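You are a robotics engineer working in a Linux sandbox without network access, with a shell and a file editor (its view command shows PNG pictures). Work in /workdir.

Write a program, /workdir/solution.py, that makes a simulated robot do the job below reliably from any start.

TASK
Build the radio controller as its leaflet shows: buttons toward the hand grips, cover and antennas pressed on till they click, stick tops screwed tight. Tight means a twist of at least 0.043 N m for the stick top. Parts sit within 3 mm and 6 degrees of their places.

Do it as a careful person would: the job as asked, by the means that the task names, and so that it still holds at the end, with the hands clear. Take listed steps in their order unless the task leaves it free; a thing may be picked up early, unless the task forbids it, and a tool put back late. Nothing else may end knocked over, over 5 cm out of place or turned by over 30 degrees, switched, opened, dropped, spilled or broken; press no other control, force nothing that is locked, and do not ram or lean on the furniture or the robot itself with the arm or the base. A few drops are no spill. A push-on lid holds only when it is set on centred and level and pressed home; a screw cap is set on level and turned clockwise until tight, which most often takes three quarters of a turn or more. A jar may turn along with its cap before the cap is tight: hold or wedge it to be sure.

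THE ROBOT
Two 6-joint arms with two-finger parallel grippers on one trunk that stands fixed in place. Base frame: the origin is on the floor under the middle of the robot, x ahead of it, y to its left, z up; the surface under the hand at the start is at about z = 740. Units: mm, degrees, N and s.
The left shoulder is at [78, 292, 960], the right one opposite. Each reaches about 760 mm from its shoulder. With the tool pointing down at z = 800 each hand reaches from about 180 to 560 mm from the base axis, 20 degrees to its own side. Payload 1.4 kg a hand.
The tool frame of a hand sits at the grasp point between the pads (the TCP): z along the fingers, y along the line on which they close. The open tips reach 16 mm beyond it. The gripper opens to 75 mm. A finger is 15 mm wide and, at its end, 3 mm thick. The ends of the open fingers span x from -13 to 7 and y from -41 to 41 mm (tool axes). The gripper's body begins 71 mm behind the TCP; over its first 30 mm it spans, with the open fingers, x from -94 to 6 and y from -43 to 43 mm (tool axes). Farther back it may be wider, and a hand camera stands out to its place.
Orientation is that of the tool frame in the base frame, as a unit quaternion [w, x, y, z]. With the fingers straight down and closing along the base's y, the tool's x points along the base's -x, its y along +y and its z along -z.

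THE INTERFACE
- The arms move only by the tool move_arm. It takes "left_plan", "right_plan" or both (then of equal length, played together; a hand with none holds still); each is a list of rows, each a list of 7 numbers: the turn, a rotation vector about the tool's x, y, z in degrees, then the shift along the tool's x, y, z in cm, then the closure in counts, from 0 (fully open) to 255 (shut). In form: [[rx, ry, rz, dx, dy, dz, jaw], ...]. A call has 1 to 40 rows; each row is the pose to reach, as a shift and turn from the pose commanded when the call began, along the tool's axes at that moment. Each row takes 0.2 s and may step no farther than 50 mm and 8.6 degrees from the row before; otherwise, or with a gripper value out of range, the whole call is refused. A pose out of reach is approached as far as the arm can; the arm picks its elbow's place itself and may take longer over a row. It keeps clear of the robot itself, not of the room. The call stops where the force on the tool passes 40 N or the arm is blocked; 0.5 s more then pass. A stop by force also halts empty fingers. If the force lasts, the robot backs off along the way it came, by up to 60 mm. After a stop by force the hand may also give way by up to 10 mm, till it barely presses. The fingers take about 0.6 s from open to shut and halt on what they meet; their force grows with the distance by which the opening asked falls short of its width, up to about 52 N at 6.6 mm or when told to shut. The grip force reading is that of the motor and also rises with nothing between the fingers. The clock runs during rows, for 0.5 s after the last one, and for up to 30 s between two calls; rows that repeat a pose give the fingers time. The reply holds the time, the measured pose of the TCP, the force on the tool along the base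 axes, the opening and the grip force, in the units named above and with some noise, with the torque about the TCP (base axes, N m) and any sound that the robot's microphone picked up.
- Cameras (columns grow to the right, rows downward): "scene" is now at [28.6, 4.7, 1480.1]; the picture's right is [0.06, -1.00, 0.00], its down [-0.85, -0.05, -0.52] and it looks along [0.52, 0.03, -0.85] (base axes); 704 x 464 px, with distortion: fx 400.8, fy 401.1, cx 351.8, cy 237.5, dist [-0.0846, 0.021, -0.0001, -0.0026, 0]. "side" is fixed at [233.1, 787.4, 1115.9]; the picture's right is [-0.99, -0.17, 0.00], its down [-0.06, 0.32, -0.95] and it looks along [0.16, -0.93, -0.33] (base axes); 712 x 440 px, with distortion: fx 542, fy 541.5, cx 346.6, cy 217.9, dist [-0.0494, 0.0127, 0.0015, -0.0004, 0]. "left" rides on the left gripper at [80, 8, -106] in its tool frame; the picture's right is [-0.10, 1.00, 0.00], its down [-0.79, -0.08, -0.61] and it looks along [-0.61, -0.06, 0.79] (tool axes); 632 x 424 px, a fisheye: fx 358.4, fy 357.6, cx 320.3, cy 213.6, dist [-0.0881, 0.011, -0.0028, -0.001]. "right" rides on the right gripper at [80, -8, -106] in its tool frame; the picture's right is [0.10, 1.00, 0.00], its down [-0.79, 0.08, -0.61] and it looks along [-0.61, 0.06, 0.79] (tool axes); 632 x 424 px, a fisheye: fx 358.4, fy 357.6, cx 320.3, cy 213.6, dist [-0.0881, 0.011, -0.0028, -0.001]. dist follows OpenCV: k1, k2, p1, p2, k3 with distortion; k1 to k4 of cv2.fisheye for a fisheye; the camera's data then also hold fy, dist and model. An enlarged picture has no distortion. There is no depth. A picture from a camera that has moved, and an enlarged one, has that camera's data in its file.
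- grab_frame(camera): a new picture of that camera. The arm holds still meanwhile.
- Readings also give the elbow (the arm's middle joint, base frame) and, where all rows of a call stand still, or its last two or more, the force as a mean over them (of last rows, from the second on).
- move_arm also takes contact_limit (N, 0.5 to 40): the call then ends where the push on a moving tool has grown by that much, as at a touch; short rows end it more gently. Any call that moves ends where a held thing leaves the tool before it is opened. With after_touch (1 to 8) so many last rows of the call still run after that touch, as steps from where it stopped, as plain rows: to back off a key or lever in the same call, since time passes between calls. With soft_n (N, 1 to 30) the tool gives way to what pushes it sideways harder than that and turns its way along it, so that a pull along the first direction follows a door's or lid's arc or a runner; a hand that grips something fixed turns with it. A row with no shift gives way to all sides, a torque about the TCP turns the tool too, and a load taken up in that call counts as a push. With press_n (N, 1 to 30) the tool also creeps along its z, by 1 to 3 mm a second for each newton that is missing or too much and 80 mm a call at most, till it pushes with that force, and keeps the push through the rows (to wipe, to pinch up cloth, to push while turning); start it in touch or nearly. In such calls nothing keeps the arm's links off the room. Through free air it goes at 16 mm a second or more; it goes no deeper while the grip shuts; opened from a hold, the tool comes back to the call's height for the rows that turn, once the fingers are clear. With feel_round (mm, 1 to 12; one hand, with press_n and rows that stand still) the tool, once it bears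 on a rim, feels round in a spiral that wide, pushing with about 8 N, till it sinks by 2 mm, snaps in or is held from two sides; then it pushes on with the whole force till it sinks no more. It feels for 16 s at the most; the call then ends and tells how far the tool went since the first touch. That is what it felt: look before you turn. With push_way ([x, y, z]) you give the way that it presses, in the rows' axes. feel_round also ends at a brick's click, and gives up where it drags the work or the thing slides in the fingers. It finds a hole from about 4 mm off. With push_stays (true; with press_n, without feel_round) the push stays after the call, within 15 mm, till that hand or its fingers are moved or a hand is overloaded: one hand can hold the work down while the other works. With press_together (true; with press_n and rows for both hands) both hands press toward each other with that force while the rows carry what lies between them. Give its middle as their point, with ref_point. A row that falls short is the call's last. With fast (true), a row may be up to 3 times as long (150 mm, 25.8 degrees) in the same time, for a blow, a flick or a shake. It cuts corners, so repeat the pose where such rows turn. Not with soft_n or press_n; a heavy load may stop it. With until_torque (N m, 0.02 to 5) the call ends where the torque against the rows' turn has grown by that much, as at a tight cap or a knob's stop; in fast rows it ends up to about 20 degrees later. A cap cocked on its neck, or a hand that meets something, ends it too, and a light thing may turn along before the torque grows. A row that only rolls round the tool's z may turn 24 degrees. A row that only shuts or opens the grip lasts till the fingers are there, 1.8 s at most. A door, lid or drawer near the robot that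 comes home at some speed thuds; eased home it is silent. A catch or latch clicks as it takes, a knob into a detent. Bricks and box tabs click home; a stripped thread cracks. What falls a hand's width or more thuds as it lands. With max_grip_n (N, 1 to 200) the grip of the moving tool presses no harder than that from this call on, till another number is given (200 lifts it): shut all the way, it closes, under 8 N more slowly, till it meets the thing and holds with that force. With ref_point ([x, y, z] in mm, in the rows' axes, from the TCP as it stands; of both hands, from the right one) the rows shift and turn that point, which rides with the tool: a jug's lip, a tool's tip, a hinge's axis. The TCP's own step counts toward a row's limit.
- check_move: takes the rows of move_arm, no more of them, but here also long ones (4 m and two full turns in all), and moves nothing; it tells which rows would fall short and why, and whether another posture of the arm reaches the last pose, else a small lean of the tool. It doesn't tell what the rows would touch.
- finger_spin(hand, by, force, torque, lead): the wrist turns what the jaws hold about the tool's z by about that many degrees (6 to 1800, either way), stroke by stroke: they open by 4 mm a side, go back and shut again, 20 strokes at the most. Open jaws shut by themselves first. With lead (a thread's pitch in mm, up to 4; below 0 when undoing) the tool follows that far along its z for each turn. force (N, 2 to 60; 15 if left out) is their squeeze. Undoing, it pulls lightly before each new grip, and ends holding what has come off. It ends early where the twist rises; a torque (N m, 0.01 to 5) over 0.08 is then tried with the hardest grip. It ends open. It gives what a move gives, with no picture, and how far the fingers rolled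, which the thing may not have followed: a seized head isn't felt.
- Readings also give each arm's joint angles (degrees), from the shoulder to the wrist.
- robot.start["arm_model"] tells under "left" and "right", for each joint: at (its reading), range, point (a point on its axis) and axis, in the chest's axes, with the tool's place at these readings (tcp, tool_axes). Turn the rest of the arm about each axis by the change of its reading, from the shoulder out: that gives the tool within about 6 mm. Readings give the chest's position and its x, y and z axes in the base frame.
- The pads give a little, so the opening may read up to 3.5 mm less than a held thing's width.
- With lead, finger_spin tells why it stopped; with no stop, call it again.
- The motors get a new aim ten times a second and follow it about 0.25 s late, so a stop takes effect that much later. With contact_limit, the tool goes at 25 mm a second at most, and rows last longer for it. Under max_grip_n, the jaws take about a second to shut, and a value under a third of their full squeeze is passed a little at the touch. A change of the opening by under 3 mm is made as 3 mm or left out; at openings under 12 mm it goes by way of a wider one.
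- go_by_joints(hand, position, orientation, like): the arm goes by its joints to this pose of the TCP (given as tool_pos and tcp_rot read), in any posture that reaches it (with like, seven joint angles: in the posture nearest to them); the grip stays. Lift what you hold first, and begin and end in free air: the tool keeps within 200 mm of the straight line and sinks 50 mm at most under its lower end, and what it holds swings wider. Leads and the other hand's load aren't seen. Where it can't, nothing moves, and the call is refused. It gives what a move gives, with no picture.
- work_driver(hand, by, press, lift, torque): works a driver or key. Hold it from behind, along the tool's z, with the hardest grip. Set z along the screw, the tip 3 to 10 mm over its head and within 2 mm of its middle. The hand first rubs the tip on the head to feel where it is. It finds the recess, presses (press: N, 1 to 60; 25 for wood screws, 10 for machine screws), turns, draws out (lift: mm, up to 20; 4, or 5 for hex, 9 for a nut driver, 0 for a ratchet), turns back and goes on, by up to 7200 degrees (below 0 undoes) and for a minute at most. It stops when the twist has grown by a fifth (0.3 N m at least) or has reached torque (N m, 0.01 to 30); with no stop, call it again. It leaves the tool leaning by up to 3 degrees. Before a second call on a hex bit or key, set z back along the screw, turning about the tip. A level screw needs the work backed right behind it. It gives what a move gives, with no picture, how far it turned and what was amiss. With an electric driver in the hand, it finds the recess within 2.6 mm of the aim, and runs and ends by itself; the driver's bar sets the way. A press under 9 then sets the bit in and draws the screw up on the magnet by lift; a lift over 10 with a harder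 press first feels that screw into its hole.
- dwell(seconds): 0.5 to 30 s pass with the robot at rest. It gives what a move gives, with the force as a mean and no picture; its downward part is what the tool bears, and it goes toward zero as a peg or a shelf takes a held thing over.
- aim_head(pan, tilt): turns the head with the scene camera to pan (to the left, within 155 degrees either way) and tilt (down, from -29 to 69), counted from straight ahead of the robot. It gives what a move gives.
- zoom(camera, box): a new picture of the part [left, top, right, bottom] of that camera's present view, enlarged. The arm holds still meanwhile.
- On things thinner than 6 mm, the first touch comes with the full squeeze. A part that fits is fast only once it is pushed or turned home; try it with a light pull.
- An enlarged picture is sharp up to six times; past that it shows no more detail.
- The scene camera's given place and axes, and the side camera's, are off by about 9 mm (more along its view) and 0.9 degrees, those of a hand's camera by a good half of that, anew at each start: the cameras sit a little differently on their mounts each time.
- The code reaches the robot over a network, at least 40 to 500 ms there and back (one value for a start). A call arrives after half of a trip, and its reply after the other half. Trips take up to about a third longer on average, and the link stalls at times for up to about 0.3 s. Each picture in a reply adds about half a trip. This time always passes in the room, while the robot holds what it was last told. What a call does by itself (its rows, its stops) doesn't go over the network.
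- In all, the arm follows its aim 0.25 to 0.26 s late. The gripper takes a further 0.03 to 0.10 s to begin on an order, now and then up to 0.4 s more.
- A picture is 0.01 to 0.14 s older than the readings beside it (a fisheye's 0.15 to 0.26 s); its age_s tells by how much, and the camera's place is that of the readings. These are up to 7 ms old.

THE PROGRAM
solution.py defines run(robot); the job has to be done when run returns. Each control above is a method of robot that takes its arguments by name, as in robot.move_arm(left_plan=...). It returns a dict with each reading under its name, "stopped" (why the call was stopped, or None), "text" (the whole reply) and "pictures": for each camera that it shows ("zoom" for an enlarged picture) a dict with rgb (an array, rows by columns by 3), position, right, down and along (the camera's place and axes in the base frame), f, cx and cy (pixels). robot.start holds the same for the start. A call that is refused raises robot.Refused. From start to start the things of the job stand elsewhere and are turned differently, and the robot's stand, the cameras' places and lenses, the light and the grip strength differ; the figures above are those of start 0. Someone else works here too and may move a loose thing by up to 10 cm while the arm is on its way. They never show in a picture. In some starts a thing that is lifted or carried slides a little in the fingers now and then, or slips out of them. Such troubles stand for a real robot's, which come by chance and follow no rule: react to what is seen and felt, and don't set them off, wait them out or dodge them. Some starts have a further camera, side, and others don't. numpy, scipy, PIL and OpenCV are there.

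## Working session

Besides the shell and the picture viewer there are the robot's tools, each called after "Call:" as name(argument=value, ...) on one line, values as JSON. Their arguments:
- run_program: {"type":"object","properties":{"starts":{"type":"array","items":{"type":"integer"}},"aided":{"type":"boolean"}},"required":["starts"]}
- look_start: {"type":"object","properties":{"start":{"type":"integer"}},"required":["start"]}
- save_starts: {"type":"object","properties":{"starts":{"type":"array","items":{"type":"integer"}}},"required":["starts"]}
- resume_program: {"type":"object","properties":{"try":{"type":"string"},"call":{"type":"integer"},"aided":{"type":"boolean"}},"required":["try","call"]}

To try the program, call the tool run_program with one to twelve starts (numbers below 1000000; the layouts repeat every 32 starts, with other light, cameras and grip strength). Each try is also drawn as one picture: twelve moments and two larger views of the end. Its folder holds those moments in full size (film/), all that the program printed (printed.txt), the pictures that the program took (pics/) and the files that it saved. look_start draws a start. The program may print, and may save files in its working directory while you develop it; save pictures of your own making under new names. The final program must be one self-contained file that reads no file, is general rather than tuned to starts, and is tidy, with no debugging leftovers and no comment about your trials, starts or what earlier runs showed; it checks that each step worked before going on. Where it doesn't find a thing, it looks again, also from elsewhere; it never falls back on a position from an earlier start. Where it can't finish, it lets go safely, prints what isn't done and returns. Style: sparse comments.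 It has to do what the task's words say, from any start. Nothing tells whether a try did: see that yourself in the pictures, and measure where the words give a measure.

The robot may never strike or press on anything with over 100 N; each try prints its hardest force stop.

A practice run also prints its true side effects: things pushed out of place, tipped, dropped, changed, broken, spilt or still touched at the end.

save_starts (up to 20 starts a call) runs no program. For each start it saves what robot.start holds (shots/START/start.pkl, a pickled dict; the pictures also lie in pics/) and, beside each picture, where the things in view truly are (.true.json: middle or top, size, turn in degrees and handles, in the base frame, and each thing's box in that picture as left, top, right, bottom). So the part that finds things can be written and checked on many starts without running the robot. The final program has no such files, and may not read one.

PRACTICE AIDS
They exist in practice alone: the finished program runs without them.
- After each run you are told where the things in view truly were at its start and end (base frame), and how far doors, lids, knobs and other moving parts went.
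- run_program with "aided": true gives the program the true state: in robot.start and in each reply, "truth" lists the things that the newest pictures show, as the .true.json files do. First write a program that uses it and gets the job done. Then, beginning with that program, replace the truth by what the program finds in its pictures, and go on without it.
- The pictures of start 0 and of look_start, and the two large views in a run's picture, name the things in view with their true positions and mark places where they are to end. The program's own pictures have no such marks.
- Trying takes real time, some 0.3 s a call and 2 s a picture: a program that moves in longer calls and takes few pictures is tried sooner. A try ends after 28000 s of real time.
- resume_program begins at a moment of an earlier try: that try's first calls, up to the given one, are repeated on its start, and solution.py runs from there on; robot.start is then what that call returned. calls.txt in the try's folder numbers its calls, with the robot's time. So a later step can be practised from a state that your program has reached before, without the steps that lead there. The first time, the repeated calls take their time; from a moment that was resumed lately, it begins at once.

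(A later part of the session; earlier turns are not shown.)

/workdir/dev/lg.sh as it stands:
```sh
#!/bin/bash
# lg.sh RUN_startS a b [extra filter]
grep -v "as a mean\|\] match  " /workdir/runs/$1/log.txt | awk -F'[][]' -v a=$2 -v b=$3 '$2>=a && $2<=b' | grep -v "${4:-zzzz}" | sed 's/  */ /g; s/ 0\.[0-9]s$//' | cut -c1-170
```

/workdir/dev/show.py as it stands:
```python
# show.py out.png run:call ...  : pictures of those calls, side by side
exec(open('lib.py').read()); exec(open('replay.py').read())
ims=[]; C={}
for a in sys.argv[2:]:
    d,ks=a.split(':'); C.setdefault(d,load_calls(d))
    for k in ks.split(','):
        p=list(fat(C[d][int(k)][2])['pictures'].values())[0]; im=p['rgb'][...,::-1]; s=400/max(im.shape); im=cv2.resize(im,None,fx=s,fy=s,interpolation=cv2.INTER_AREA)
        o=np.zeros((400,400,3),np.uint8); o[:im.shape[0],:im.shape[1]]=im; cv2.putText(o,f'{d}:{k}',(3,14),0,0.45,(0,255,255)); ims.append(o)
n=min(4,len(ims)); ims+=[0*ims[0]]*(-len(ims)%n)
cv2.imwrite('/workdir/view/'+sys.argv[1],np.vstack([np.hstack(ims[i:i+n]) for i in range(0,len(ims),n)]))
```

```bash
cd /workdir/dev; cat src/b_shapes.py src/c_models.py src/d_vision.py
```

```text
# ------------------------------------------------------------------ shapes

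def circle(r, x=0.0, y=0.0, n=32):
    a = np.arange(n) * 2 * np.pi / n
    return np.c_[x + r * np.cos(a), y + r * np.sin(a)]


def arc(x, y, r, first, last, n=7):
    a = np.radians(np.linspace(first, last, n))
    return np.c_[x + r * np.cos(a), y + r * np.sin(a)]


def oblong(w, h, r=0.0, x=0.0, y=0.0):
    corners = ((1, 1), (-1, 1), (-1, -1), (1, -1))
    return np.vstack([arc(x + i * (w / 2 - r), y + j * (h / 2 - r), r, 90 * k, 90 * k + 90, 7 if r else 1)
                      for k, (i, j) in enumerate(corners)])


def at_height(outline, z):
    return np.c_[outline, np.full(len(outline), float(z))]


def along(a, b, pitch):
    n = max(1, int(round(norm(b - a) / pitch)))
    return a + (b - a) * ((np.arange(n) + 0.5) / n)[:, None]


def wall_normals(low, high):
    return unit(np.cross(np.roll(low + high, -1, 0) - low - high, high - low))


def convex(low, z0, high, z1):
    low, high = at_height(low, z0), at_height(high, z1)
    n = wall_normals(low, high)
    return np.vstack([np.c_[n, (n * low).sum(1)], [0, 0, 1, z1], [0, 0, -1, -z0]])


def ray_spans(planes, eye, pts):
    """Where the rays from eye to pts enter and leave a convex body, as shares of their length."""
    room, rate = planes[:, 3] - planes[:, :3] @ eye, (pts - eye) @ planes[:, :3].T
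    t = room / np.where(np.abs(rate) < 1e-9, 1e-9, rate)
    return np.where(rate < -1e-9, t, 0).max(1, initial=0), np.where(rate >= -1e-9, t, 1).min(1, initial=1)


class Shape:
    """Edge points, coloured spots and convex bodies of a thing, with its foot at z = 0."""

    def __init__(self, size, period, pitch, shiny=False):
        self.size, self.period, self.pitch, self.shiny = np.array(size, float), period, pitch, shiny
        self.radius = norm(self.size) / 2
        self.middle = np.array([0, 0, size[2] / 2])
        self.lying = frame((0, size[2] / 2, size[1] / 2), turn((90, 0, 0)))
        self.edges = np.zeros((0, 14))
        self.spots, self.solids, self.voids = {}, [], []

    def edge(self, a, b, n1, n2, inner=1.0, outer=1.0):
        """`outer` weighs the edge where it is an outline, `inner` where both its faces show."""
        pts = along(np.array(a, float), np.array(b, float), self.pitch)
        share = min(1.0, norm(np.subtract(b, a)) / self.pitch)
        rest = np.r_[unit(np.subtract(b, a)), n1, n2, inner * share, outer * share]
        self.edges = np.vstack([self.edges, np.c_[pts, np.tile(rest, (len(pts), 1))]])

    def mark(self, outline, z, weight=1.0):
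        ring = at_height(outline, z)
        for a, b in zip(ring, np.roll(ring, -1, 0)):
            self.edge(a, b, UP, UP, weight)

    def loft(self, levels, corners=0.0, sides=1.0):
        """Levels run upward, each as (outline, z, inner weight, outer weight)."""
        rings = [at_height(level[0], level[1]) for level in levels]
        up = np.tile(UP, (len(rings[0]), 1))
        faces = [-up] + [wall_normals(a, b) for a, b in zip(rings, rings[1:])] + [up]
        for k, ring in enumerate(rings):
            for i, point in enumerate(ring):
                self.edge(point, ring[(i + 1) % len(ring)], faces[k][i], faces[k + 1][i], *levels[k][2:])
                if k:
                    self.edge(rings[k - 1][i], point, faces[k][i - 1], faces[k][i], corners, sides)

    def solid(self, outline, z0, z1, top=None):
        self.solids.append(convex(outline, z0, outline if top is None else top, z1) - [0, 0, 0, 0.15])

    def void(self, outline, z0, z1):
        self.voids.append(convex(outline, z0, outline, z1) + [0, 0, 0, 0.15])

    def paint(self, colour, outline, z, wall=False):
        pts = at_height(np.array(outline, float), z)
        normals = np.tile(UP, (len(pts), 1))
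        if wall:
            normals = np.repeat(wall_normals(pts, pts + UP), 3, 0)
            step = np.roll(pts, -1, 0) - pts
            pts = (pts[:, None] + step[:, None] * np.array([0.15, 0.5, 0.85])[:, None]).reshape(-1, 3)
        self.spots[colour] = np.vstack([self.spots.get(colour, np.zeros((0, 6))), np.c_[pts, normals]])

    def distance(self, pts):
        return np.min([(pts @ body[:, :3].T - body[:, 3]).max(1) for body in self.solids], 0)

    def box_distance(self, pts):
        return (np.abs(pts - self.middle) - self.size / 2).max(1)

    def skin(self):
        """Points all over the thing's bounding box."""
        pts = np.array(list(itertools.product(*(np.linspace(-d, d, 2 + int(d / 6)) for d in self.size / 2)))) + self.middle
        return pts[self.box_distance(pts) > -1]

    def heights(self, T):
        return apply(T, self.edges[:, :3])[:, 2]

    def hides(self, eye, pts):
        gaps = [ray_spans(v, eye, pts) for v in self.voids]
        depth = np.zeros(len(pts))
        for body in self.solids:
            t0, t1 = ray_spans(body, eye, pts)
            depth += np.maximum(t1 - t0, 0) - sum(np.maximum(np.minimum(t1, b) - np.maximum(t0, a), 0) for a, b in gaps)
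        return depth * norm(pts - eye) > 0.1

    def outline(self, eye):
        """Edge points, tangents and weights that show from eye."""
        e = self.edges
        sight = unit(eye - e[:, :3])
        first, second = (sight * e[:, 6:9]).sum(1) > 0, (sight * e[:, 9:12]).sum(1) > 0
        weight = np.where(first & second, e[:, 12], np.where(first | second, e[:, 13], 0))
        keep = np.flatnonzero(weight > 0)
        keep = keep[~self.hides(eye, e[keep, :3])]
        return e[keep, :3], e[keep, 3:6], weight[keep]

    def spots_from(self, eye, up):
        """Coloured spots that show from eye. Shiny faces mirror the mat unless they face up."""
        out = {}
        for colour, s in self.spots.items():
            s = s[s[:, 3:] @ up > 0.6] if self.shiny else s
            pts = s[(unit(eye - s[:, :3]) * s[:, 3:]).sum(1) > 0.2, :3]
            out[colour] = pts[~self.hides(eye, pts)]
        return out


DECK, FLOOR = 15.9, 4.9
SHOULDER, STEM_TIP, THREAD, PITCH = 36.2, 45.0, 4.2, 0.7
POCKETS = {'red': (-46, 0), 'blue': (46, 0), 'battery': (0, 0), 'module': (0, 43)}
PEGS = ((-54, 43), (54, 43))
# Hue, its sure and its farthest deviation, its least and its sure saturation.
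HUES = {'red': (358, 11, 18, 0.22, 0.5), 'orange': (20, 10, 17, 0.3, 0.6), 'yellow': (46, 10, 17, 0.26, 0.55),
        'blue': (219, 14, 22, 0.36, 0.58), 'teal': (198, 10, 17, 0.3, 0.5)}


def grid(*axes):
    return list(itertools.product(*axes))


def shell_shape():
    s = Shape((160, 124, 25), 360, 2.0)
    half = np.vstack([arc(33, -42.8, 7, 90, 0), arc(58.3, -43.6, 18.3, 180, 270),
                      arc(61.7, -43.6, 18.3, 270, 360), arc(63.5, 39.5, 16.5, 0, 90)])
    rim = np.vstack([half, half[::-1] * [-1, 1]])
    s.mark(rim, DECK)
    s.loft([(rim, 0, 0, 0.3), (rim, FLOOR, 0.3, 0), (rim, DECK, 0, 0)], sides=0.3)
    s.paint('any', grid((-72, 72), (-45, -15, 15, 40)) + grid((-55, -36, 36, 55), (-31, 50)), DECK)
    s.solid(oblong(160, 91.8, 16.5, 0, 10.1), 0, DECK)
    for x, y in PEGS:
        s.solid(oblong(40, 56, 18.3, np.sign(x) * 60, -33.9), 0, DECK)
        s.loft([(circle(3, x, y, 24), DECK, 1, 1), (circle(3, x, y, 24), 22.3, 0, 1), (circle(2.1, x, y, 24), 24.7, 0, 1)])
        s.solid(circle(3, x, y, 8), DECK, 24)
    for name, size in (('red', (40.5, 40.5)), ('blue', (40.5, 40.5)), ('battery', (30.5, 46.5)), ('module', (44.4, 14.4))):
        mouth = oblong(*size, 0, *POCKETS[name])
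        s.mark(mouth, DECK)
        s.void(mouth, FLOOR, DECK + 1)
        if name in HUES:
            s.mark(mouth, FLOOR)
            s.paint(name, np.vstack([circle(16, *POCKETS[name], 12), circle(8, *POCKETS[name], 6)]), FLOOR)
    return s


def block_shape(size, height, corner, colour, period, foot=1.2):
    s = Shape(size, period, 1.5)
    w, h = size[:2]
    rim = oblong(w, h, corner)
    s.loft([(oblong(w - 2 * foot, h - 2 * foot, corner - foot), 0, 0, 1), (rim, foot, 0, 1), (rim, height, 0.5, 1)])
    s.solid(rim[np.arange(28) % 7 % 3 == 0], foot, height)
    if height > 10:
        s.paint(colour, oblong(w, h), 0.25 * height, wall=True)
        s.paint(colour, oblong(w, h), 0.75 * height, wall=True)
    return s


def lathe(s, profile):
    """Profile rows: radius, z, inner weight, outer weight."""
    s.loft([(circle(r, n=32 if r > 2 else 16), *rest) for r, *rest in profile])
    for (r0, z0, *_), (r1, z1, *_) in zip(profile, profile[1:]):
        if z1 - z0 > 1:
            s.solid(circle(r0, n=16), z0 - 0.15, z1 + 0.15, circle(r1, n=16))


def gimbal_shape(colour):
    s = block_shape((40, 40, 45), 21.95, 3.3, colour, 90)
    for x, y in oblong(32, 32):
        s.mark(circle(1.74, x, y, 16), 22.4)
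    lathe(s, [(14.3, 22, 1, 1), (14.3, 25.3, 0, 1), (11, 29.2, 0, 1), (4, 31.3, 0.5, 1), (4, 36.2, 0.5, 1)])
    lathe(s, [(2, 36.2, 0, 0), (2, 42.8, 0, 1), (1, 45, 0, 1)])
    s.paint(colour, circle(17.5, n=12), 22)
    return s


def battery_shape():
    s = block_shape((46, 30, 21), 20.6, 2.1, 'yellow', 180)
    s.paint('yellow', grid((-19, -7, 7, 19), (-12, 12)), 20.6)
    return s


def module_shape():
    s = block_shape((44, 14, 26), 25.7, 2.1, 'orange', 180)
    s.paint('orange', grid((-19, 19), (-4, 0, 4)), 25.7)
    for x in range(-15, 16, 5):
        s.mark(oblong(1.65, 9, 0, x), 26.2, 0.5)
    return s


def cover_shape():
    s = Shape((148, 58, 14.5), 360, 2.0)
    rim = oblong(148, 58, 8)
    s.loft([(rim, 0, 0, 0.5), (rim, 14.2, 1, 1)])
    s.solid(rim, 0, 14.2)
    for x in (-46, 46):
        s.mark(circle(15, x), 14.2)
        s.void(circle(15, x, 0, 16), -1, 15)
    for outline in [oblong(44.1, 28, 0, 0, 8), oblong(38.2, 22.2, 0, 0, 8)] + [circle(4, x, -17, 16) for x in (-14, 0, 14)]:
        s.mark(outline, 14.6)
    s.paint('any', grid((-68, -26, 26, 68), (-20, 0, 20)), 14.2)
    s.paint('teal', grid((-14, 0, 14), (2, 14)), 14.6)
    return s


def top_shape():
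    s = Shape((15, 15, 16.7), 0, 1.0, shiny=True)
    lathe(s, [(7.03, 0, 0, 1), (7.03, 10.5, 0.3, 1), (6.9, 10.8, 0, 0), (7.47, 15.55, 0.3, 1), (7.08, 16.6, 1, 1)])
    s.paint('any', circle(4, n=6), 16.7)
    for z in (3, 13):
        s.paint('any', circle(7.6, n=10), z, wall=True)
    return s


def antenna_shape():
    s = Shape((14, 14, 84), 0, 1.5)
    lathe(s, [(6.9, 0, 0, 1), (6.9, 11.7, 0, 1), (6.45, 12, 0, 0), (6.45, 39, 0, 1), (4.45, 81.9, 0, 1), (3, 84, 0, 1)])
    s.loft([(circle(6.6), 16.1, 1, 1), (circle(6.6), 19.3, 1, 1)])
    for z in (6, 28, 45, 65):
        s.paint('black', circle(7.6 - max(z - 30, 0) * 0.05, n=6), z, wall=True)
    s.paint('orange', circle(7, n=8), 17.7, wall=True)
    return s


def strip_shape():
    s = block_shape((100, 44, 17), 7.8, 1.2, 'any', 180, foot=0.4)
    s.paint('any', grid((-44, -12, 0, 12, 44), (-16, 0, 16)), 7.8)
    return s


def leaflet_shape():
    s = Shape((420, 390, 265), 360, 8.0)
    page = frame(R=turn((62, 0, 0)))
    lines = [((-210, h), (210, h)) for h in (0, 95, 181, 297)] + [((x, 0), (x, 297)) for x in (-210, 210)]
    for a, b in lines + [((0, 8), (0, 267))]:
        s.edge(apply(page, (*a, 0)), apply(page, (*b, 0)), page[:3, 2], page[:3, 2])
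    s.solid(oblong(420, 195, 0, 0, 99), 0, 265, oblong(420, 52, 0, 0, 169))
    sheet = grid(np.linspace(-195, 195, 7), (14, 90, 180)) + grid((-195, 195), (40, 65, 120, 150, 220, 280))
    s.spots['white'] = np.c_[apply(page, at_height(sheet, 0)), np.tile(page[:3, 2], (len(sheet), 1))]
    beside = apply(page, at_height(grid((-228, 228), (0, 25, 50, 80, 110, 150, 200)), 0))
    s.spots['mat'] = np.c_[beside, np.tile(page[:3, 2], (len(beside), 1))]
    s.paint('mat', grid(np.linspace(-200, 200, 11), (-16,)), 0)
    return s


# A finger from its tip backward: z, x of its slanted edge, thickness.
FINGER = np.array([(16, -5, 2.84), (-1.1, -23, 5.8), (-20, -52, 15.0), (-42, -100, 29.0)])
FINGER_EDGE, TIP = 6.3, 16.0


def span(x0, x1, y0, y1):
    return oblong(abs(x1 - x0), abs(y1 - y0), 0, (x0 + x1) / 2, (y0 + y1) / 2)


def fingertips_shape(gap):
    s = Shape((20, gap + 12, 0), 360, 1.0)
    for side in (-1, 1):
        def trace(points, weight=1.0):
            points = (np.array(points) + [0, gap / 2, 0]) * [1, side, 1]
                s.edge(a, b, (1, 0, 0), (1, 0, 0), weight)
        trace([(FINGER_EDGE, thick, z) for z, _, thick in FINGER[:2]])
        trace([(FINGER_EDGE, 0, TIP), (FINGER_EDGE, FINGER[0, 2], TIP)], 3.0)
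        trace([(FINGER_EDGE, 0, TIP), (-5, 0, TIP), (-22, 0.78, 0), (-50, 4.4, -19)])
    return s


@functools.cache
def gripper_shape(gap, spare):
    s = Shape((400, 400, 0), 360, 1.0)
    for side in (-1, 1):
        cuts = [span(x - spare, FINGER_EDGE + spare, side * (gap / 2 - spare), side * (gap / 2 + thick + spare))
                for _, x, thick in FINGER]
        for k in range(3):
            s.solid(cuts[k + 1], FINGER[k + 1, 0], FINGER[k, 0] + spare, cuts[k])
    s.solid(span(-96 - spare, 8 + spare, -46 - spare, 46 + spare), -72, -41 + spare)
    s.solid(circle(38 + spare, -44, 0, 8), -260, -71)
    return s


def fence(outline, z, pitch):
    ring = at_height(outline, z)
    return np.vstack([ring] + [along(a, b, pitch) for a, b in zip(ring, np.roll(ring, -1, 0)) if norm(b - a) > pitch])


FINGER_SKIN = np.vstack([fence(span(np.interp(-z, -FINGER[:, 0], FINGER[:, 1]), FINGER_EDGE,
                                    0, np.interp(-z, -FINGER[:, 0], FINGER[:, 2])), z, 6 if z > -12 else 10)
                         for z in (16, 12, 8, 3, -3, -10, -17, -25, -33, -41)])
BODY_SKIN = np.vstack([at_height(grid(np.linspace(-95, 6, 11), np.linspace(-45, 45, 11)), -42),
                       fence(span(-95, 6, -45, 45), -70, 14)]
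                      + [at_height(circle(36, -44, 0, 12), z) for z in (-95, -130, -170, -200)]
                      + [along(np.array([0.0, 0, -120]), np.array([75.0, 0, -116]), 9)])
CAMERA_SKIN = {hand: apply(frame((90, 9 * side, -120), turn((0, 0, 5.7 * side)) @ turn((0, -37.5, 0))),
                           list(itertools.product((-12.5, 0, 12.5), repeat=3))) for hand, side in zip(HANDS, (1, -1))}


def gripper_skin(hand, gap):
    finger = FINGER_SKIN + [0, gap / 2, 0]
    return np.vstack([finger, finger * [1, -1, 1], BODY_SKIN, CAMERA_SKIN[hand]])


def link_shape(outline, z0, z1):
    s = Shape((500, 500, 0), 360, 1.0)
    s.solid(outline, z0, z1)
    return s


WRIST_OUTLINE = oblong(138, 72, 28, 31)[np.arange(28) % 7 % 3 == 0]
WRIST_SKIN = np.vstack([fence(WRIST_OUTLINE, z, 30) for z in (-104, -45)] + [at_height(circle(40, n=10), 20)])
LINKS = [link_shape(circle(50, n=8), -110, 45), link_shape(oblong(90, 90), -45, 310),
         link_shape(span(-45, 285, -42, 42), -40, 100), link_shape(WRIST_OUTLINE, -108, 40)]


# ------------------------------------------------------------------ vision

CAUTION = 0.5


def pose_of_picture(pic):
    return frame(pic['position'], Rotation.from_matrix(np.c_[pic['right'], pic['down'], pic['along']]).as_matrix())


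class Fit:
    """A shape's pose in a camera's frame, with the evidence for it."""

    def __init__(self, T, root, rest=0.0, edges=1.0, colour=1.0, seen=1.0):
        self.T, self.root, self.rest = T, root, rest
        self.edges, self.colour, self.seen = edges, colour, seen
        self.score = edges + 0.5 * colour

    def turned(self, yaw):
        """The same fit for a round shape that is turned about its axis."""
        D = flat(0, 0, yaw, 0)
        return Fit(self.T @ D, self.root @ carry(inv(D)), self.rest, self.edges, self.colour, self.seen)

    def misfit(self, T):
        return self.root @ offset(self.T, T) - self.rest


class View:
    """A picture without distortion, in which shapes are sought and fitted."""

    def __init__(self, pic, camera, gains):
        self.rgb, self.camera, self.up = np.ascontiguousarray(pic['rgb']), camera, camera.pose()[2, :3]
        self.f, self.centre = float(pic['f']), np.array([pic['cx'], pic['cy']], float)
        self.size = np.array(self.rgb.shape[1::-1])
        self.filled = cv2.erode(pic.get('filled', np.ones(self.rgb.shape[:2], np.uint8)), np.ones((9, 9), np.uint8),
                                borderValue=0) > 0
        soft = cv2.GaussianBlur(self.rgb * np.float32(gains), (0, 0), 0.8)
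        self.tone = cv2.transform(soft, np.array([[0.33, 0.45, 0.22], [0.9, -0.9, 0], [0.5, 0.5, -1]], np.float32))
        self.hsv = cv2.cvtColor(soft / 255, cv2.COLOR_RGB2HSV)
        self.maps, self.slopes = {}, None

    def pixels(self, pts):
        return pts[..., :2] / np.maximum(pts[..., 2:], 1.0) * self.f + self.centre

    def rays(self, uv):
        uv = (np.asarray(uv, float) - self.centre) / self.f
        return np.concatenate([uv, np.ones_like(uv[..., :1])], -1)

    def read(self, layer, pts):
        uv = np.clip(self.pixels(pts) + 0.5, 0, self.size - 1).astype(int)
        return layer[uv[..., 1], uv[..., 0]]

    def colour(self, name):
        if name not in self.maps:
            hue, sat, val = cv2.split(self.hsv)
            if name in HUES:
                mid, near, far, least, sure = HUES[name]
                m = ramp(np.abs((hue - mid + 180) % 360 - 180), far, near) * ramp(sat, least, sure)
                m *= ramp(val * sat, 0.03, 0.07)
            elif name == 'mat':
                m = ramp(np.abs(hue - 213), 26, 16) * ramp(sat, 0.12, 0.19) * ramp(sat, 0.56, 0.48) * ramp(val, 0.1, 0.16)
            elif name == 'any':
                m = 1 - self.colour('mat')
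            else:
                mat = self.colour('mat') > 0.5
                level = float(np.median(val[mat] if mat.mean() > 0.03 else val))
                pale = np.maximum(ramp(sat, 0.22, 0.13), ramp(np.abs(hue - 212), 40, 80) * ramp(sat, 0.45, 0.33))
                m = {'black': ramp(val / level, 0.62, 0.42), 'grey': pale * ramp(val / level, 0.35, 0.55),
                     'white': pale * ramp(val / level, 0.7, 1.0)}[name]
            self.maps[name] = (m * self.filled).astype(np.float32)
        return self.maps[name]

    def slope(self, k):
        """Clearness of edges across the k-th of eight directions."""
        if self.slopes is None:
            gx, gy = (cv2.Sobel(self.tone, cv2.CV_32F, i, 1 - i) / 8 for i in (1, 0))
            scale = 1 / (faintest(self.tone[..., 0]) ** 2)
            self.slopes = [(a * b).sum(2) * scale for a, b in ((gx, gx), (gx, gy), (gy, gy))]
        if k not in self.maps:
            (xx, xy, yy), c, s = self.slopes, np.cos(k * np.pi / 8), np.sin(k * np.pi / 8)
            power = xx * c * c + 2 * xy * c * s + yy * s * s
            self.maps[k] = ((power / (xx + yy + 1.5)) ** 2).astype(np.float32)
        return self.maps[k]

    def clear(self, pts, others):
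        keep = self.read(self.filled, pts) & (pts[:, 2] > 15)
        for shape, T in others:
            back = inv(T)
            keep[keep] = ~shape.hides(back[:3, 3], apply(back, pts[keep]))
        return keep

    def features(self, shape, T, others):
        eye, up = inv(T)[:3, 3], self.up @ T[:3, :3]
        pts, tangents, weight = shape.outline(eye)
        keep = self.clear(apply(T, pts), others)
        spots = {c: p[self.clear(apply(T, p), others)] for c, p in shape.spots_from(eye, up).items()}
        return pts[keep], tangents[keep], weight[keep], spots, weight[keep].sum() / np.clip(weight.sum(), 1, 350)

    def lines(self, T, pts, tangents):
        uv = self.pixels(apply(T, pts))
        run = self.pixels(apply(T, pts + 0.1 * tangents)) - uv
        return uv, unit(run)[:, ::-1] * [1, -1], norm(run) * 10

    def search(self, shape, T, reach, others=()):
        """Slide the shape over the picture by up to `reach` mm. Returns the best score and pose."""
        pts, tangents, weight, spots, _ = self.features(shape, T, others)
        if len(pts) < 10:
            return 0.0, T
        uv, normal, length = self.lines(T, pts, tangents)
        weight = weight * length / (weight * length).sum()
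        middle = apply(T, pts.mean(0))
        scale = self.f / middle[2]
        cell = int(max(1, min(round(reach * scale / 14), round(shape.radius * scale / 22))))
        n = int(min(np.ceil(reach * scale / cell), 90))
        sector = np.round(np.arctan2(normal[:, 1], normal[:, 0]) * 8 / np.pi).astype(int) % 8
        layers = [(k, uv[sector == k], weight[sector == k]) for k in range(8)]
        count = sum(map(len, spots.values()))
        layers += [(c, self.pixels(apply(T, p)), np.full(len(p), 0.6 / max(count, 1))) for c, p in spots.items()]
        total = np.zeros((2 * n + 1, 2 * n + 1), np.float32)
        for key, where, share in layers:
            if len(where):
                padded = cv2.copyMakeBorder(self.coarse(key, cell), n, n + 1, n, n + 1, cv2.BORDER_CONSTANT)
                for (u, v), w in zip(((where + 0.5) // cell).astype(int), share):
                    total += np.float32(w) * padded[v:v + 2 * n + 1, u:u + 2 * n + 1]
        steps = np.arange(-n, n + 1) / n
        total -= 0.02 * (steps ** 2 + steps[:, None] ** 2)
        v, u = np.unravel_index(total.argmax(), total.shape)
        return float(total[v, u]), frame(np.array([u - n, v - n, 0]) * cell / scale) @ T

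    def coarse(self, key, cell):
        if (key, cell) not in self.maps:
            if isinstance(key, str):
                m = self.colour(key)
            else:
                m = cv2.dilate(cv2.blur(self.slope(key), (3, 3)), np.ones((cell | 1, cell | 1), np.uint8))
            w, h = self.size // cell
            self.maps[key, cell] = cv2.resize(m[:h * cell, :w * cell], (int(w), int(h)), interpolation=cv2.INTER_AREA)
        return self.maps[key, cell]

    def crossings(self, uv, normal, reach):
        """For each point the four clearest edges along its normal: their distances in px and their clearness."""
        steps = np.arange(-reach - 2, reach + 3)
        grid = uv[:, None, None] + normal[:, None, None] * steps[:, None, None] \
            + (normal[:, ::-1] * [1, -1])[:, None, None] * np.array([-2.0, 0, 2])[:, None]
        grid = grid.reshape(len(uv), -1, 2).astype(np.float32)
        band = cv2.remap(self.tone, grid, None, cv2.INTER_LINEAR, borderMode=cv2.BORDER_REPLICATE)
        band = band.reshape(len(uv), len(steps), 3, 3)
        line = band.mean(2)
        slope = norm(line[:, 2:] - line[:, :-2]) / 2
        before, here, after = slope[:, :-2], slope[:, 1:-1], slope[:, 2:]
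        askew = norm(band[:, 2:-2, 2] - band[:, 2:-2, 0]) / 4
        clearness = here ** 2 / (here ** 2 + faintest(line[:, 2:-2, 0]) ** 2 + 6 * askew ** 2)
        clearness *= (here >= before) & (here > after)
        place = steps[2:-2] + 0.5 * (before - after) / np.minimum(before - 2 * here + after, -1e-6)
        best = np.argsort(-clearness * np.sqrt(here), 1)[:, :4]
        place, clearness = np.take_along_axis(place, best, 1), np.take_along_axis(clearness, best, 1)
        return np.clip(place, -reach - 1, reach + 1), clearness ** 2

    def fit(self, shape, T, prior, spread, others=(), slack=2.5):
        """Draw the shape's edges onto the picture's, from up to `slack` mm off, with a prior pose and covariance."""
        stiffness = np.linalg.inv(spread + np.eye(6) * 1e-6)
        scale = self.f / max(apply(T, shape.middle)[2], 30)
        finest = max(0.6, 0.16 * scale)
        for width in np.geomspace(max(slack * scale / 2, finest), finest, 4):
            pts, tangents, weight, spots, seen = self.features(shape, T, others)
            if len(pts) < 10:
                return None
            uv0, normal, length = self.lines(T, pts, tangents)
            weight = weight * np.minimum(length / scale, 1)
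            place, clearness = self.crossings(uv0, normal, int(min(2.5 * width + 2, 40)))
            # Neighbouring points share their errors, so that all together count as a few.
            trust = min(1.0, 16 / weight.sum()) / max(0.25, 0.07 * scale, width / 4) ** 2
            for _ in range(5):
                cam = apply(T, pts)
                miss = place - ((self.pixels(cam) - uv0) * normal).sum(1)[:, None]
                like = clearness * np.exp(-0.5 * (miss / width) ** 2)
                pick = like.argmax(1)[:, None]
                miss, like = np.take_along_axis(miss, pick, 1)[:, 0], np.take_along_axis(like, pick, 1)[:, 0]
                pull = np.c_[normal, -(normal * cam[:, :2]).sum(1) / cam[:, 2]] * (self.f / cam[:, 2:]) @ T[:3, :3]
                J = np.c_[pull, np.radians(np.cross(pts, pull))]
                if not shape.period:
                    J[:, 5] = 0
                w = weight * like * trust
                info, push = J.T @ (J * w[:, None]), J.T @ (w * miss)
                step = np.linalg.solve(info + stiffness, push + stiffness @ offset(T, prior))
                T = nudge(T, step)
        values, axes = np.linalg.eigh(info)
        values = np.sqrt(np.maximum(values, 1e-9))
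        rest = axes.T @ (push - info @ step) / values * (values > 1e-3)
        near = np.sqrt(like * np.exp(0.25 * np.minimum(miss / width, 6).clip(-6) ** 2))
        return Fit(T, CAUTION * values[:, None] * axes.T, CAUTION * rest, float(np.average(near, weights=weight)),
                   float(np.mean(self.colours(T, spots) or 1.0)), seen)

    def colours(self, T, spots):
        return [v for name, pts in spots.items() for v in self.read(self.colour(name), apply(T, pts))]

    def patches(self, name):
        """Rays through the patches of a colour, with the solid angles that they fill."""
        for level in (0.7, 0.35):
            _, _, stats, middles = cv2.connectedComponentsWithStats((self.colour(name) > level).astype(np.uint8))
            for ray, area in zip(self.rays(middles[1:]), stats[1:, 4]):
                if area >= 6:
                    yield unit(ray), area / self.f ** 2 / norm(ray) ** 3


def faintest(level):
    """Slope, in grey levels a pixel, of an edge that just stands out of the grain."""
    return 1.2 + 0.008 * level
```

```bash
cd /workdir/dev; ./lg.sh 022_start6 405 445 | cut -c1-170 | head -70; python show.py s.png 022_start6:430,439; cat src/x_log.py src/x_sab.py
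```

```text
[407] track cover e0.94 c1.00 seen1.02 [378.61 2.94 760.54] yaw -46.8 lean 0.1
[407] held [-1.13 0.05 0.05 -0.07 0.04 0.08] 57.1 0
[407] plan cover 0.2
[407] PLAN leave cover True 0.17347683398348693 0.17347683398348693 [462.49 122.26 755.9 ]
[407] route left to [462.2 121.78 821.35] n16 top 841
[408] TROUBLE left arm: SABOTAGE cover
[412] any_pose cover [421.51 67.62 765. ] e0.95 c1.00 seen0.53 1.0s
[413] any_pose cover [410.76 33.42 755. ] e0.95 c1.00 seen0.53 1.0s
[413] find_fallen scene cover True [412.24 38.03 748.61] yaw -21.6 lean 16.9 2.1s
[413] scan scene missing [] leaflet 1.69 2.2s
[414] track shell e0.88 c1.00 seen0.92 [462.98 122.61 740. ] yaw 63.2 lean 0.0
[414] track cover e0.94 c1.00 seen0.53 [412.16 37.93 748.59] yaw -21.6 lean 16.9
[414] track battery e0.93 c1.00 seen0.75 [463.03 122.5 744.92] yaw -26.8 lean 0.0
[414] track red e0.88 c1.00 seen0.81 [442.28 81.46 744.93] yaw -116.8 lean 0.0
[414] track blue e0.91 c1.00 seen0.55 [483.64 164.1 744.81] yaw -116.9 lean 0.1
[415] track cover e0.94 c1.00 seen1.38 [411.87 37.41 747.79] yaw -21.8 lean 16.8
[415] track shell e0.78 c1.00 seen0.94 [462.96 122.59 740. ] yaw 63.2 lean 0.0
[415] track red e0.74 c1.00 seen0.76 [442.26 81.34 744.88] yaw -116.9 lean 0.0
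[415] track battery e0.85 c0.80 seen0.66 [463.04 122.49 745. ] yaw -27.0 lean 0.0
[415] track blue e0.85 c1.00 seen0.40 [483.58 164.04 744.77] yaw -116.9 lean 0.1
[415] plan cover 4.0
[415] PLAN take cover left 16 58 0 0 0 3.3 False
[415] route left to [406.79 33.33 810.1 ] n10 top 854
[418] scan left missing [] leaflet 1.69
[419] track cover e0.96 c0.98 seen1.29 [411.53 37.24 748.66] yaw -21.7 lean 16.9
[419] track shell e0.82 c1.00 seen0.74 [462.41 122.17 739.99] yaw 63.2 lean 0.0
[419] track red e0.82 c1.00 seen0.78 [441.73 80.97 744.85] yaw -116.9 lean 0.0
[419] track battery e0.91 c0.89 seen0.47 [462.54 122.11 745.01] yaw -27.0 lean 0.0
[421] track cover e0.95 c0.95 seen1.30 [411.07 37.31 748.71] yaw -21.7 lean 16.9
[421] track shell e0.89 c1.00 seen0.68 [461.78 122.12 739.99] yaw 63.2 lean 0.0
[421] track red e0.82 c1.00 seen0.71 [441.11 80.88 744.85] yaw -116.9 lean 0.1
[421] track battery e0.94 c0.89 seen0.44 [461.88 122.05 745. ] yaw -27.0 lean 0.1
[423] track cover e0.64 c0.84 seen1.29 [411.07 37.32 748.72] yaw -21.7 lean 17.0
[423] track shell e0.88 c1.00 seen0.51 [460.99 123.03 739.61] yaw 63.4 lean 0.2
[423] track red e0.77 c1.00 seen0.59 [440.64 81.83 744.27] yaw -116.7 lean 0.2
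[423] track battery e0.94 c0.88 seen0.40 [461.37 123.02 744.44] yaw -26.8 lean 0.2
[423] before grip [-2. 2.67 -9.83 0.11 -0.19 -0.16]
[424] before grip [-2.84 -1.76 -8.21 0.83 0.04 0.06]
[425] before grip [ 0.64 -1.95 1.36 0.12 0.02 -0.07]
[426] TROUBLE the fingers missed the cover
[430] scan scene missing [] leaflet 1.69
[431] track cover none [410.76 38.35 748.1 ] yaw -21.6 lean 17.0
[431] track shell e0.90 c1.00 seen0.92 [462.91 122.11 739.41] yaw 63.2 lean 0.1
[431] track red e0.89 c1.00 seen0.89 [442.17 80.82 744.22] yaw -116.9 lean 0.1
[431] track battery e0.93 c1.00 seen0.75 [463.08 121.95 744.4 ] yaw -27.0 lean 0.1
[431] track blue e0.91 c1.00 seen0.55 [483.6 163.54 744.15] yaw -117.0 lean 0.1
[431] plan cover 4.7
[431] PLAN take cover left 0 58 0 0 0 3.8 False
[431] route left to [408.35 32.57 808.52] n7 top 824
[434] scan left missing [] leaflet 1.69
[435] track cover none [412.14 37.5 748.15] yaw -21.8 lean 17.0
[435] track shell e0.90 c1.00 seen0.86 [462.84 123.07 739.4 ] yaw 63.3 lean 0.1
[435] track battery e0.90 c0.85 seen0.60 [463.05 122.85 744.41] yaw -26.8 lean 0.1
[435] track red e0.87 c0.99 seen0.69 [442.38 81.6 744.27] yaw -116.7 lean 0.1
[435] TROUBLE the cover is not seen where it was
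[439] any_pose cover [411.74 36.16 755.16] e0.46 c1.00 seen1.02 1.3s
[439] find_fallen scene cover False [412.51 38.13 748.23] yaw -21.6 lean 16.9 1.3s
[439] scan scene missing ['cover'] leaflet 1.69 1.4s
[441] any_pose cover [411.74 36.16 755.16] e0.38 c0.90 seen0.85 1.2s
[442] any_pose cover [416.71 62.86 755. ] e0.38 c1.00 seen0.89 1.2s
[442] find_fallen right cover False [412.51 38.13 748.23] yaw -21.6 lean 16.9 2.5s
[442] scan right missing ['cover'] leaflet 1.69 2.6s
[444] any_pose cover [411.74 36.16 755.16] e0.13 c0.61 seen1.38 1.6s
[445] any_pose cover [429.21 32.89 755. ] e0.23 c0.78 seen0.89 1.5s
[445] find_fallen left cover False [412.51 38.13 748.23] yaw -21.6 lean 16.9 3.2s
[445] scan left missing ['cover'] leaflet 1.69 3.3s


import pickle, time, traceback, sys
np.set_printoptions(precision=2,suppress=True,linewidth=170)
_LOG=open('log.txt','w'); _CALLS=[]
def say(*a):
    print(f'[{len(_CALLS)}]',*a,file=_LOG); _LOG.flush()
def notes(r): return [t for t in r['text'].split('\n') if not t.startswith(('left_','right_','chest','t:','head')) and 'joints allow' not in t and 'as a mean' not in t and 'stops so far' not in t]
def _slim(r):
    r=dict(r); r['pictures']={k:dict(p,rgb=cv2.imencode('.png',p['rgb'])[1]) for k,p in (r.get('pictures') or {}).items()}; return r
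class Tap:
    def __init__(s,robot): s._r=robot; s.start=robot.start; s.Refused=robot.Refused; s._f=open('calls.pkl','wb'); pickle.dump(('start',{},_slim(robot.start)),s._f)
    def __getattr__(s,name):
        def call(**k):
            try: r=getattr(s._r,name)(**k)
            except s.Refused as e: say('REFUSED',name,e); pickle.dump((name,k,str(e)),s._f); raise
            _CALLS.append(name); pickle.dump((name,k,_slim(r)),s._f); s._f.flush()
            if name not in('zoom','grab_frame') and notes(r): say('NOTE',name,notes(r))
            return r
        return call
def _wrap(cls,name,fmt):
    f=getattr(cls,name)
    def g(self,*a,**k):
        t=time.process_time(); r=f(self,*a,**k); m=fmt(self,r,*a,**k)
        if m: say(name,m,f'{time.process_time()-t:.1f}s')
        return r
    setattr(cls,name,g)
def _fit(f): return 'none' if f is None else f'e{f.edges:.2f} c{f.colour:.2f} seen{f.seen:.2f}'
def _at(t): T=t.pose(); return f'{T[:3,3]} yaw {yaw_of(T):.1f} lean {lean_of(T):.1f}'
_wrap(Eyes,'match',lambda s,r,v,t,st,reach,*a:f'   {t.kind} n{len(st)} r{reach:.0f} {_fit(r)}' if not convincing(r,0.62) or len(a)<2 else None)
_wrap(Eyes,'track',lambda s,r,v,t,*a:f'{t.kind} {_fit(r)} {_at(t)}')
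_wrap(Eyes,'identify',lambda s,r,v,t,*a:f'{t.kind} {r} {_at(t)}')
_wrap(Eyes,'calibrate',lambda s,r,h:f'{h} {r} {s.world.cameras[h].T[:3,3]}')
_wrap(Eyes,'scan',lambda s,r,n,*a:f'{n} missing {[t.kind for t in s.world.things if not t.found]} leaflet {s.leaflet_score:.2f}')
_wrap(Eyes,'find_fallen',lambda s,r,n,v,t:f'{n} {t.kind} {t.found} {_at(t)}')
_wrap(Eyes,'any_pose',lambda s,r,v,t,p,reach:f'{t.kind} {p} {_fit(r)}')
_wrap(Planner,'plan',lambda s,r,*a,**k:f'{s.part.kind} {r.cost:.1f}')
_wrap(Space,'route',lambda s,r,g,*k:f'{s.hand} to {g[:3,3]} '+(f'n{len(r)} top {max(T[2,3] for T in r):.0f}' if r else 'NONE'))


import random
_JOB=[]; _i0=Job.__init__
def _i1(s,r): _i0(s,r); _JOB.append(s)
Job.__init__=_i1
class Saboteur:
    KINDS=('red','blue','battery','module','cover','top','antenna')
    def __init__(s,r): s._r=r; s.start=r.start; s.Refused=r.Refused; s.t=0; s.due=None; s.done=collections.Counter(); s.rng=random.Random(str(r.start['left_force'])+str(r.start['right_moment'])+'a')
    def __getattr__(s,n): return getattr(s._r,n)
    def move_arm(s,**k):
        h='left' if 'left_plan' in k else 'right'; rows=k[h+'_plan']; j=_JOB[0]; part=j.world.held(h)
        if part and rows[0][6]==255 and not s.done[part] and part.kind in s.KINDS:
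            if s.due is None: s.due=s.t+s.rng.uniform(1.0,6.5)
            n=max(0,int((s.due-s.t)/0.2))
            if n<len(rows):
                s.done[part]+=1; s.due=None; jaw=int(255*(1-(j.world.arms[h].gap+6)/75))
                new=rows[:n]+[list(rows[min(i,len(rows)-1)][:6])+[jaw] for i in range(n,n+3)]
                s._r.move_arm(**{h+'_plan':new}); r=dict(s._r.move_arm(**{h+'_plan':[[0,0,0,0,0,0,255]]*2})); s.t=r['t']
                r['stopped']='SABOTAGE '+part.kind; return r
        else: s.due=None
        r=s._r.move_arm(**k); s.t=r['t']; return r
def _screw(s,step):
    globals()['THREAD']=0.0; step.part.fast=True
Job.screw=_screw
_a0=Job.assemble
def _a1(s):
    while s.todo():
        try: _a0(s)
        except Stuck as e:
            say('GAVE UP',s.step.title,e); print('GAVE UP',s.step.title,e); s.retire(); st=s.todo()[0]; s.steps.remove(st)
            p=min([t for t in s.world.all(st.kind) if not t.built],key=lambda t:(t.found,not t.astray)); p.kind='junk'; p.built=True
            if not p.found: s.world.things.remove(p)
Job.assemble=_a1
_p0=print
def print(*a,**k):
    if k or 'GAVE' in a[0] or 'done' in a[0] or 'built' in a[0] or 'Error' in a[0]: _p0(*a,**k)
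_run=run
def run(robot):
    try: _run(Tap(Saboteur(robot)) if type(robot).__name__!='Replay' else Tap(robot))
    except Exception: say(traceback.format_exc()); print('Error',traceback.format_exc().splitlines()[-1])
```

View /workdir/view/s.png

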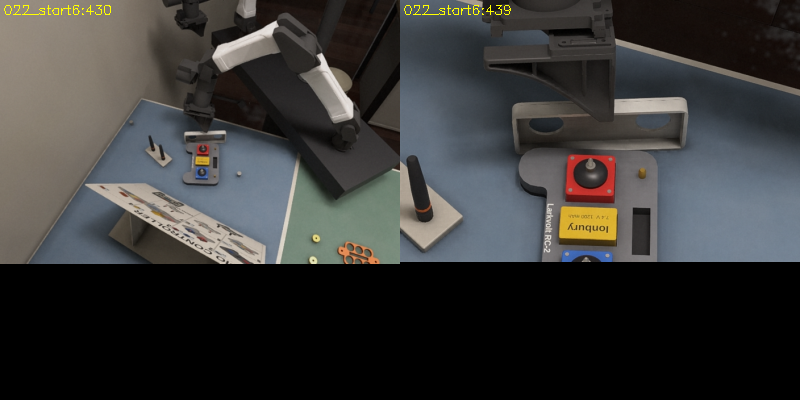

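```bash
cd /workdir/dev; ./lg.sh 022_start17 380 402 'track|match' | cut -c1-170 | head -40; echo; grep -n "antenna" ../runs/022_start4/log.txt | grep -E "PLAN|plan|TROUB|GAVE|find_fallen" | tail -22 | cut -c1-170; cat t37.py
```

```text
[381] track cover e0.96 c1.00 seen0.97 [429.34 163.72 771.08] yaw 119.6 lean 0.1
[381] track shell e0.72 c1.00 seen0.55 [430.23 163.67 740.01] yaw 119.7 lean 0.0
[381] track module e0.91 c0.86 seen0.39 [392.73 142.43 744.92] yaw -60.2 lean 0.1
[381] track blue e0.83 c1.00 seen0.29 [407.04 203.79 744.87] yaw -60.3 lean 0.1
[381] hover 4 [ 1.13 -0.19 15.03 -0.11 -0.02 0.02]
[382] in [ 0.15 0.44 5.62 -0.11 0.02 -0.14] [-1.4 1.2 0.1]
[382] in [ 0.15 0.44 5.62 -0.11 0.02 -0.14] [-1.4 1.2 0.1]
[383] track cover e0.96 c1.00 seen0.97 [429.59 163.37 761.54] yaw 119.6 lean 0.1
[383] track shell e0.79 c1.00 seen0.44 [430.05 163.11 740.01] yaw 119.7 lean 0.0
[383] track module e0.93 c0.95 seen0.36 [392.6 141.95 744.89] yaw -60.3 lean 0.1
[383] track blue e0.83 c1.00 seen0.31 [407. 203.27 744.88] yaw -60.4 lean 0.1
[383] seen [ 0.59 -0.07 5.96 -0.06 0.1 -0.01]
[385] press 8 [ 0.9 -0.2 7.4] [-0.23 0.69 0.12 0.26 0.09 -0.19]
[386] press 16 [ 1.2 -0.2 16.8] [ 0.35 0.8 -1.24 0.45 -0.01 -0.1 ]
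[387] NOTE move_arm ['heard: snap']
[387] press 22 [ 1.8 -1.6 23.2] [ 1.48 1.05 -3.58 0.65 -0.11 -0.1 ]
[392] track cover e0.95 c1.00 seen1.20 [430.2 163.68 756.21] yaw 119.6 lean 0.2
[392] track shell e0.78 c1.00 seen0.62 [430.21 163.78 740.01] yaw 119.7 lean 0.0
[392] track module e0.92 c0.95 seen0.48 [393.71 142.7 744.84] yaw -60.2 lean 0.1
[392] track blue e0.60 c1.00 seen0.33 [407.46 203.84 744.89] yaw -60.3 lean 0.1
[392] track red e0.55 c1.00 seen0.27 [452.6 123.72 745.03] yaw -60.1 lean 0.1
[392] RESULT cover [-0.08 0.18 -0.01 0.24 0.06 -0.12] True True True
[393] scan scene missing [] leaflet 1.59
[393] plan top 0.4 1.3s
[393] PLAN take top left 0 15 0 0 0 0.1 False
[393] route left to [266.66 107.36 795.72] n18 top 826
[396] scan left missing [] leaflet 1.59
[397] track top e0.68 c1.00 seen1.00 [268.84 108.15 740.12] yaw 30.0 lean 0.0
[399] track top e0.70 c1.00 seen1.00 [267.99 107.47 740.12] yaw 30.0 lean 0.0
[401] track top e0.73 c1.00 seen1.00 [267.94 107.36 740.12] yaw 30.0 lean 0.0
[401] before grip [-0.38 1.17 0.64 -0.15 -0.01 0.04]

1339:[610] find_fallen left antenna False [297.29  14.83 747.28] yaw -110.4 lean 91.0 4.2s
1382:[618] find_fallen side antenna True [293.27  24.94 747.04] yaw -112.0 lean 89.2 3.1s
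1384:[618] TROUBLE there is no way to get hold of the antenna by the blue stick
1421:[624] find_fallen scene antenna False [293.27  24.94 747.04] yaw -112.0 lean 89.2 2.8s
1465:[633] find_fallen right antenna True [296.91  14.26 747.  ] yaw -110.3 lean 91.2 3.8s
1467:[633] plan antenna inf 5.4s
1504:[638] find_fallen scene antenna False [296.91  14.26 747.  ] yaw -110.3 lean 91.2 3.1s
1548:[647] find_fallen right antenna True [296.77  14.15 746.93] yaw -110.3 lean 91.3 3.9s
1550:[647] TROUBLE there is no way to get hold of the antenna by the blue stick
1553:[649] plan antenna inf 5.7s
1590:[654] find_fallen scene antenna False [297.07  14.6  747.78] yaw -110.3 lean 91.3 3.3s
1635:[663] find_fallen right antenna False [297.07  14.6  747.78] yaw -110.3 lean 91.3 4.0s
1679:[672] find_fallen left antenna False [297.07  14.6  747.78] yaw -110.3 lean 91.3 4.1s
1725:[681] find_fallen side antenna True [293.39  26.82 747.05] yaw -112.2 lean 89.2 3.0s
1727:[681] TROUBLE there is no way to get hold of the antenna by the blue stick
1766:[687] find_fallen scene antenna False [293.39  26.82 747.05] yaw -112.2 lean 89.2 2.9s
1810:[696] find_fallen right antenna True [296.86  14.17 746.88] yaw -110.3 lean 91.5 3.7s
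1812:[696] plan antenna inf 5.5s
1849:[701] find_fallen scene antenna False [296.86  14.17 746.88] yaw -110.3 lean 91.5 3.1s
1894:[710] find_fallen right antenna True [296.87  14.26 747.  ] yaw -110.2 lean 91.7 3.7s
1896:[710] TROUBLE there is no way to get hold of the antenna by the blue stick
1897:[710] GAVE UP antenna by the blue stick too many tries at the antenna by the blue stick
# plan with the current source in a replayed world: t37.py run call kind
exec(open('t38.py').read())
w,e,_=rebuilt(sys.argv[1],int(sys.argv[2]))
part=w.all(sys.argv[3])[0]; goal=[s for s in steps_of_leaflet(w) if s.kind==part.kind][0].goal(part)
for wo in ([],w.all('antenna'),w.all('antenna')+w.all('top')):
    t=time.time(); y=Planner(w,part,wo).plan(goal); print(len(wo),y.cost,y.take and (y.take.cost,vars(y.take.grasp)['tilt'],y.take.grasp.width,y.take.grasp.skew,y.take.grasp.roll),time.time()-t)
pl=Planner(w,part,w.all('antenna')+w.all('top')); sp=pl.spaces['right']
print([(np.round(e[:2],2).tolist(),round(e[2])) for e in sp.walls if e[1]<-0.5], part.pose()[:3,3])
for roll in (0,14,22):
    out=[]
    for gr in rough_grasps(part.kind,roll):
        for tw in pl.twists:
            T=part.pose()@tw@gr.T
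            if sp.strain(T)<np.inf:
                sk=gripper_skin('right',gr.width+gr.slack+3.5); pts=sp.swept(T,sk); k=(pts[:,:2]@sp.walls[:,:2].T+sp.walls[:,2]).max(1).argmax()
                out.append((round(sp.wall_room(pts)),round(sp.room(pts,sp.things),1),round(pts[:,2].min()-740,1),gr.tilt,gr.width,gr.skew,gr.roll,round(sp.strain(T),1),sk[k].round().tolist() if k<len(sk) else 'wrist',sp.arm.joints_for(T)[0].round().tolist()))
    for o in sorted(out,key=lambda o:-o[0])[:5]: print(*o)
```

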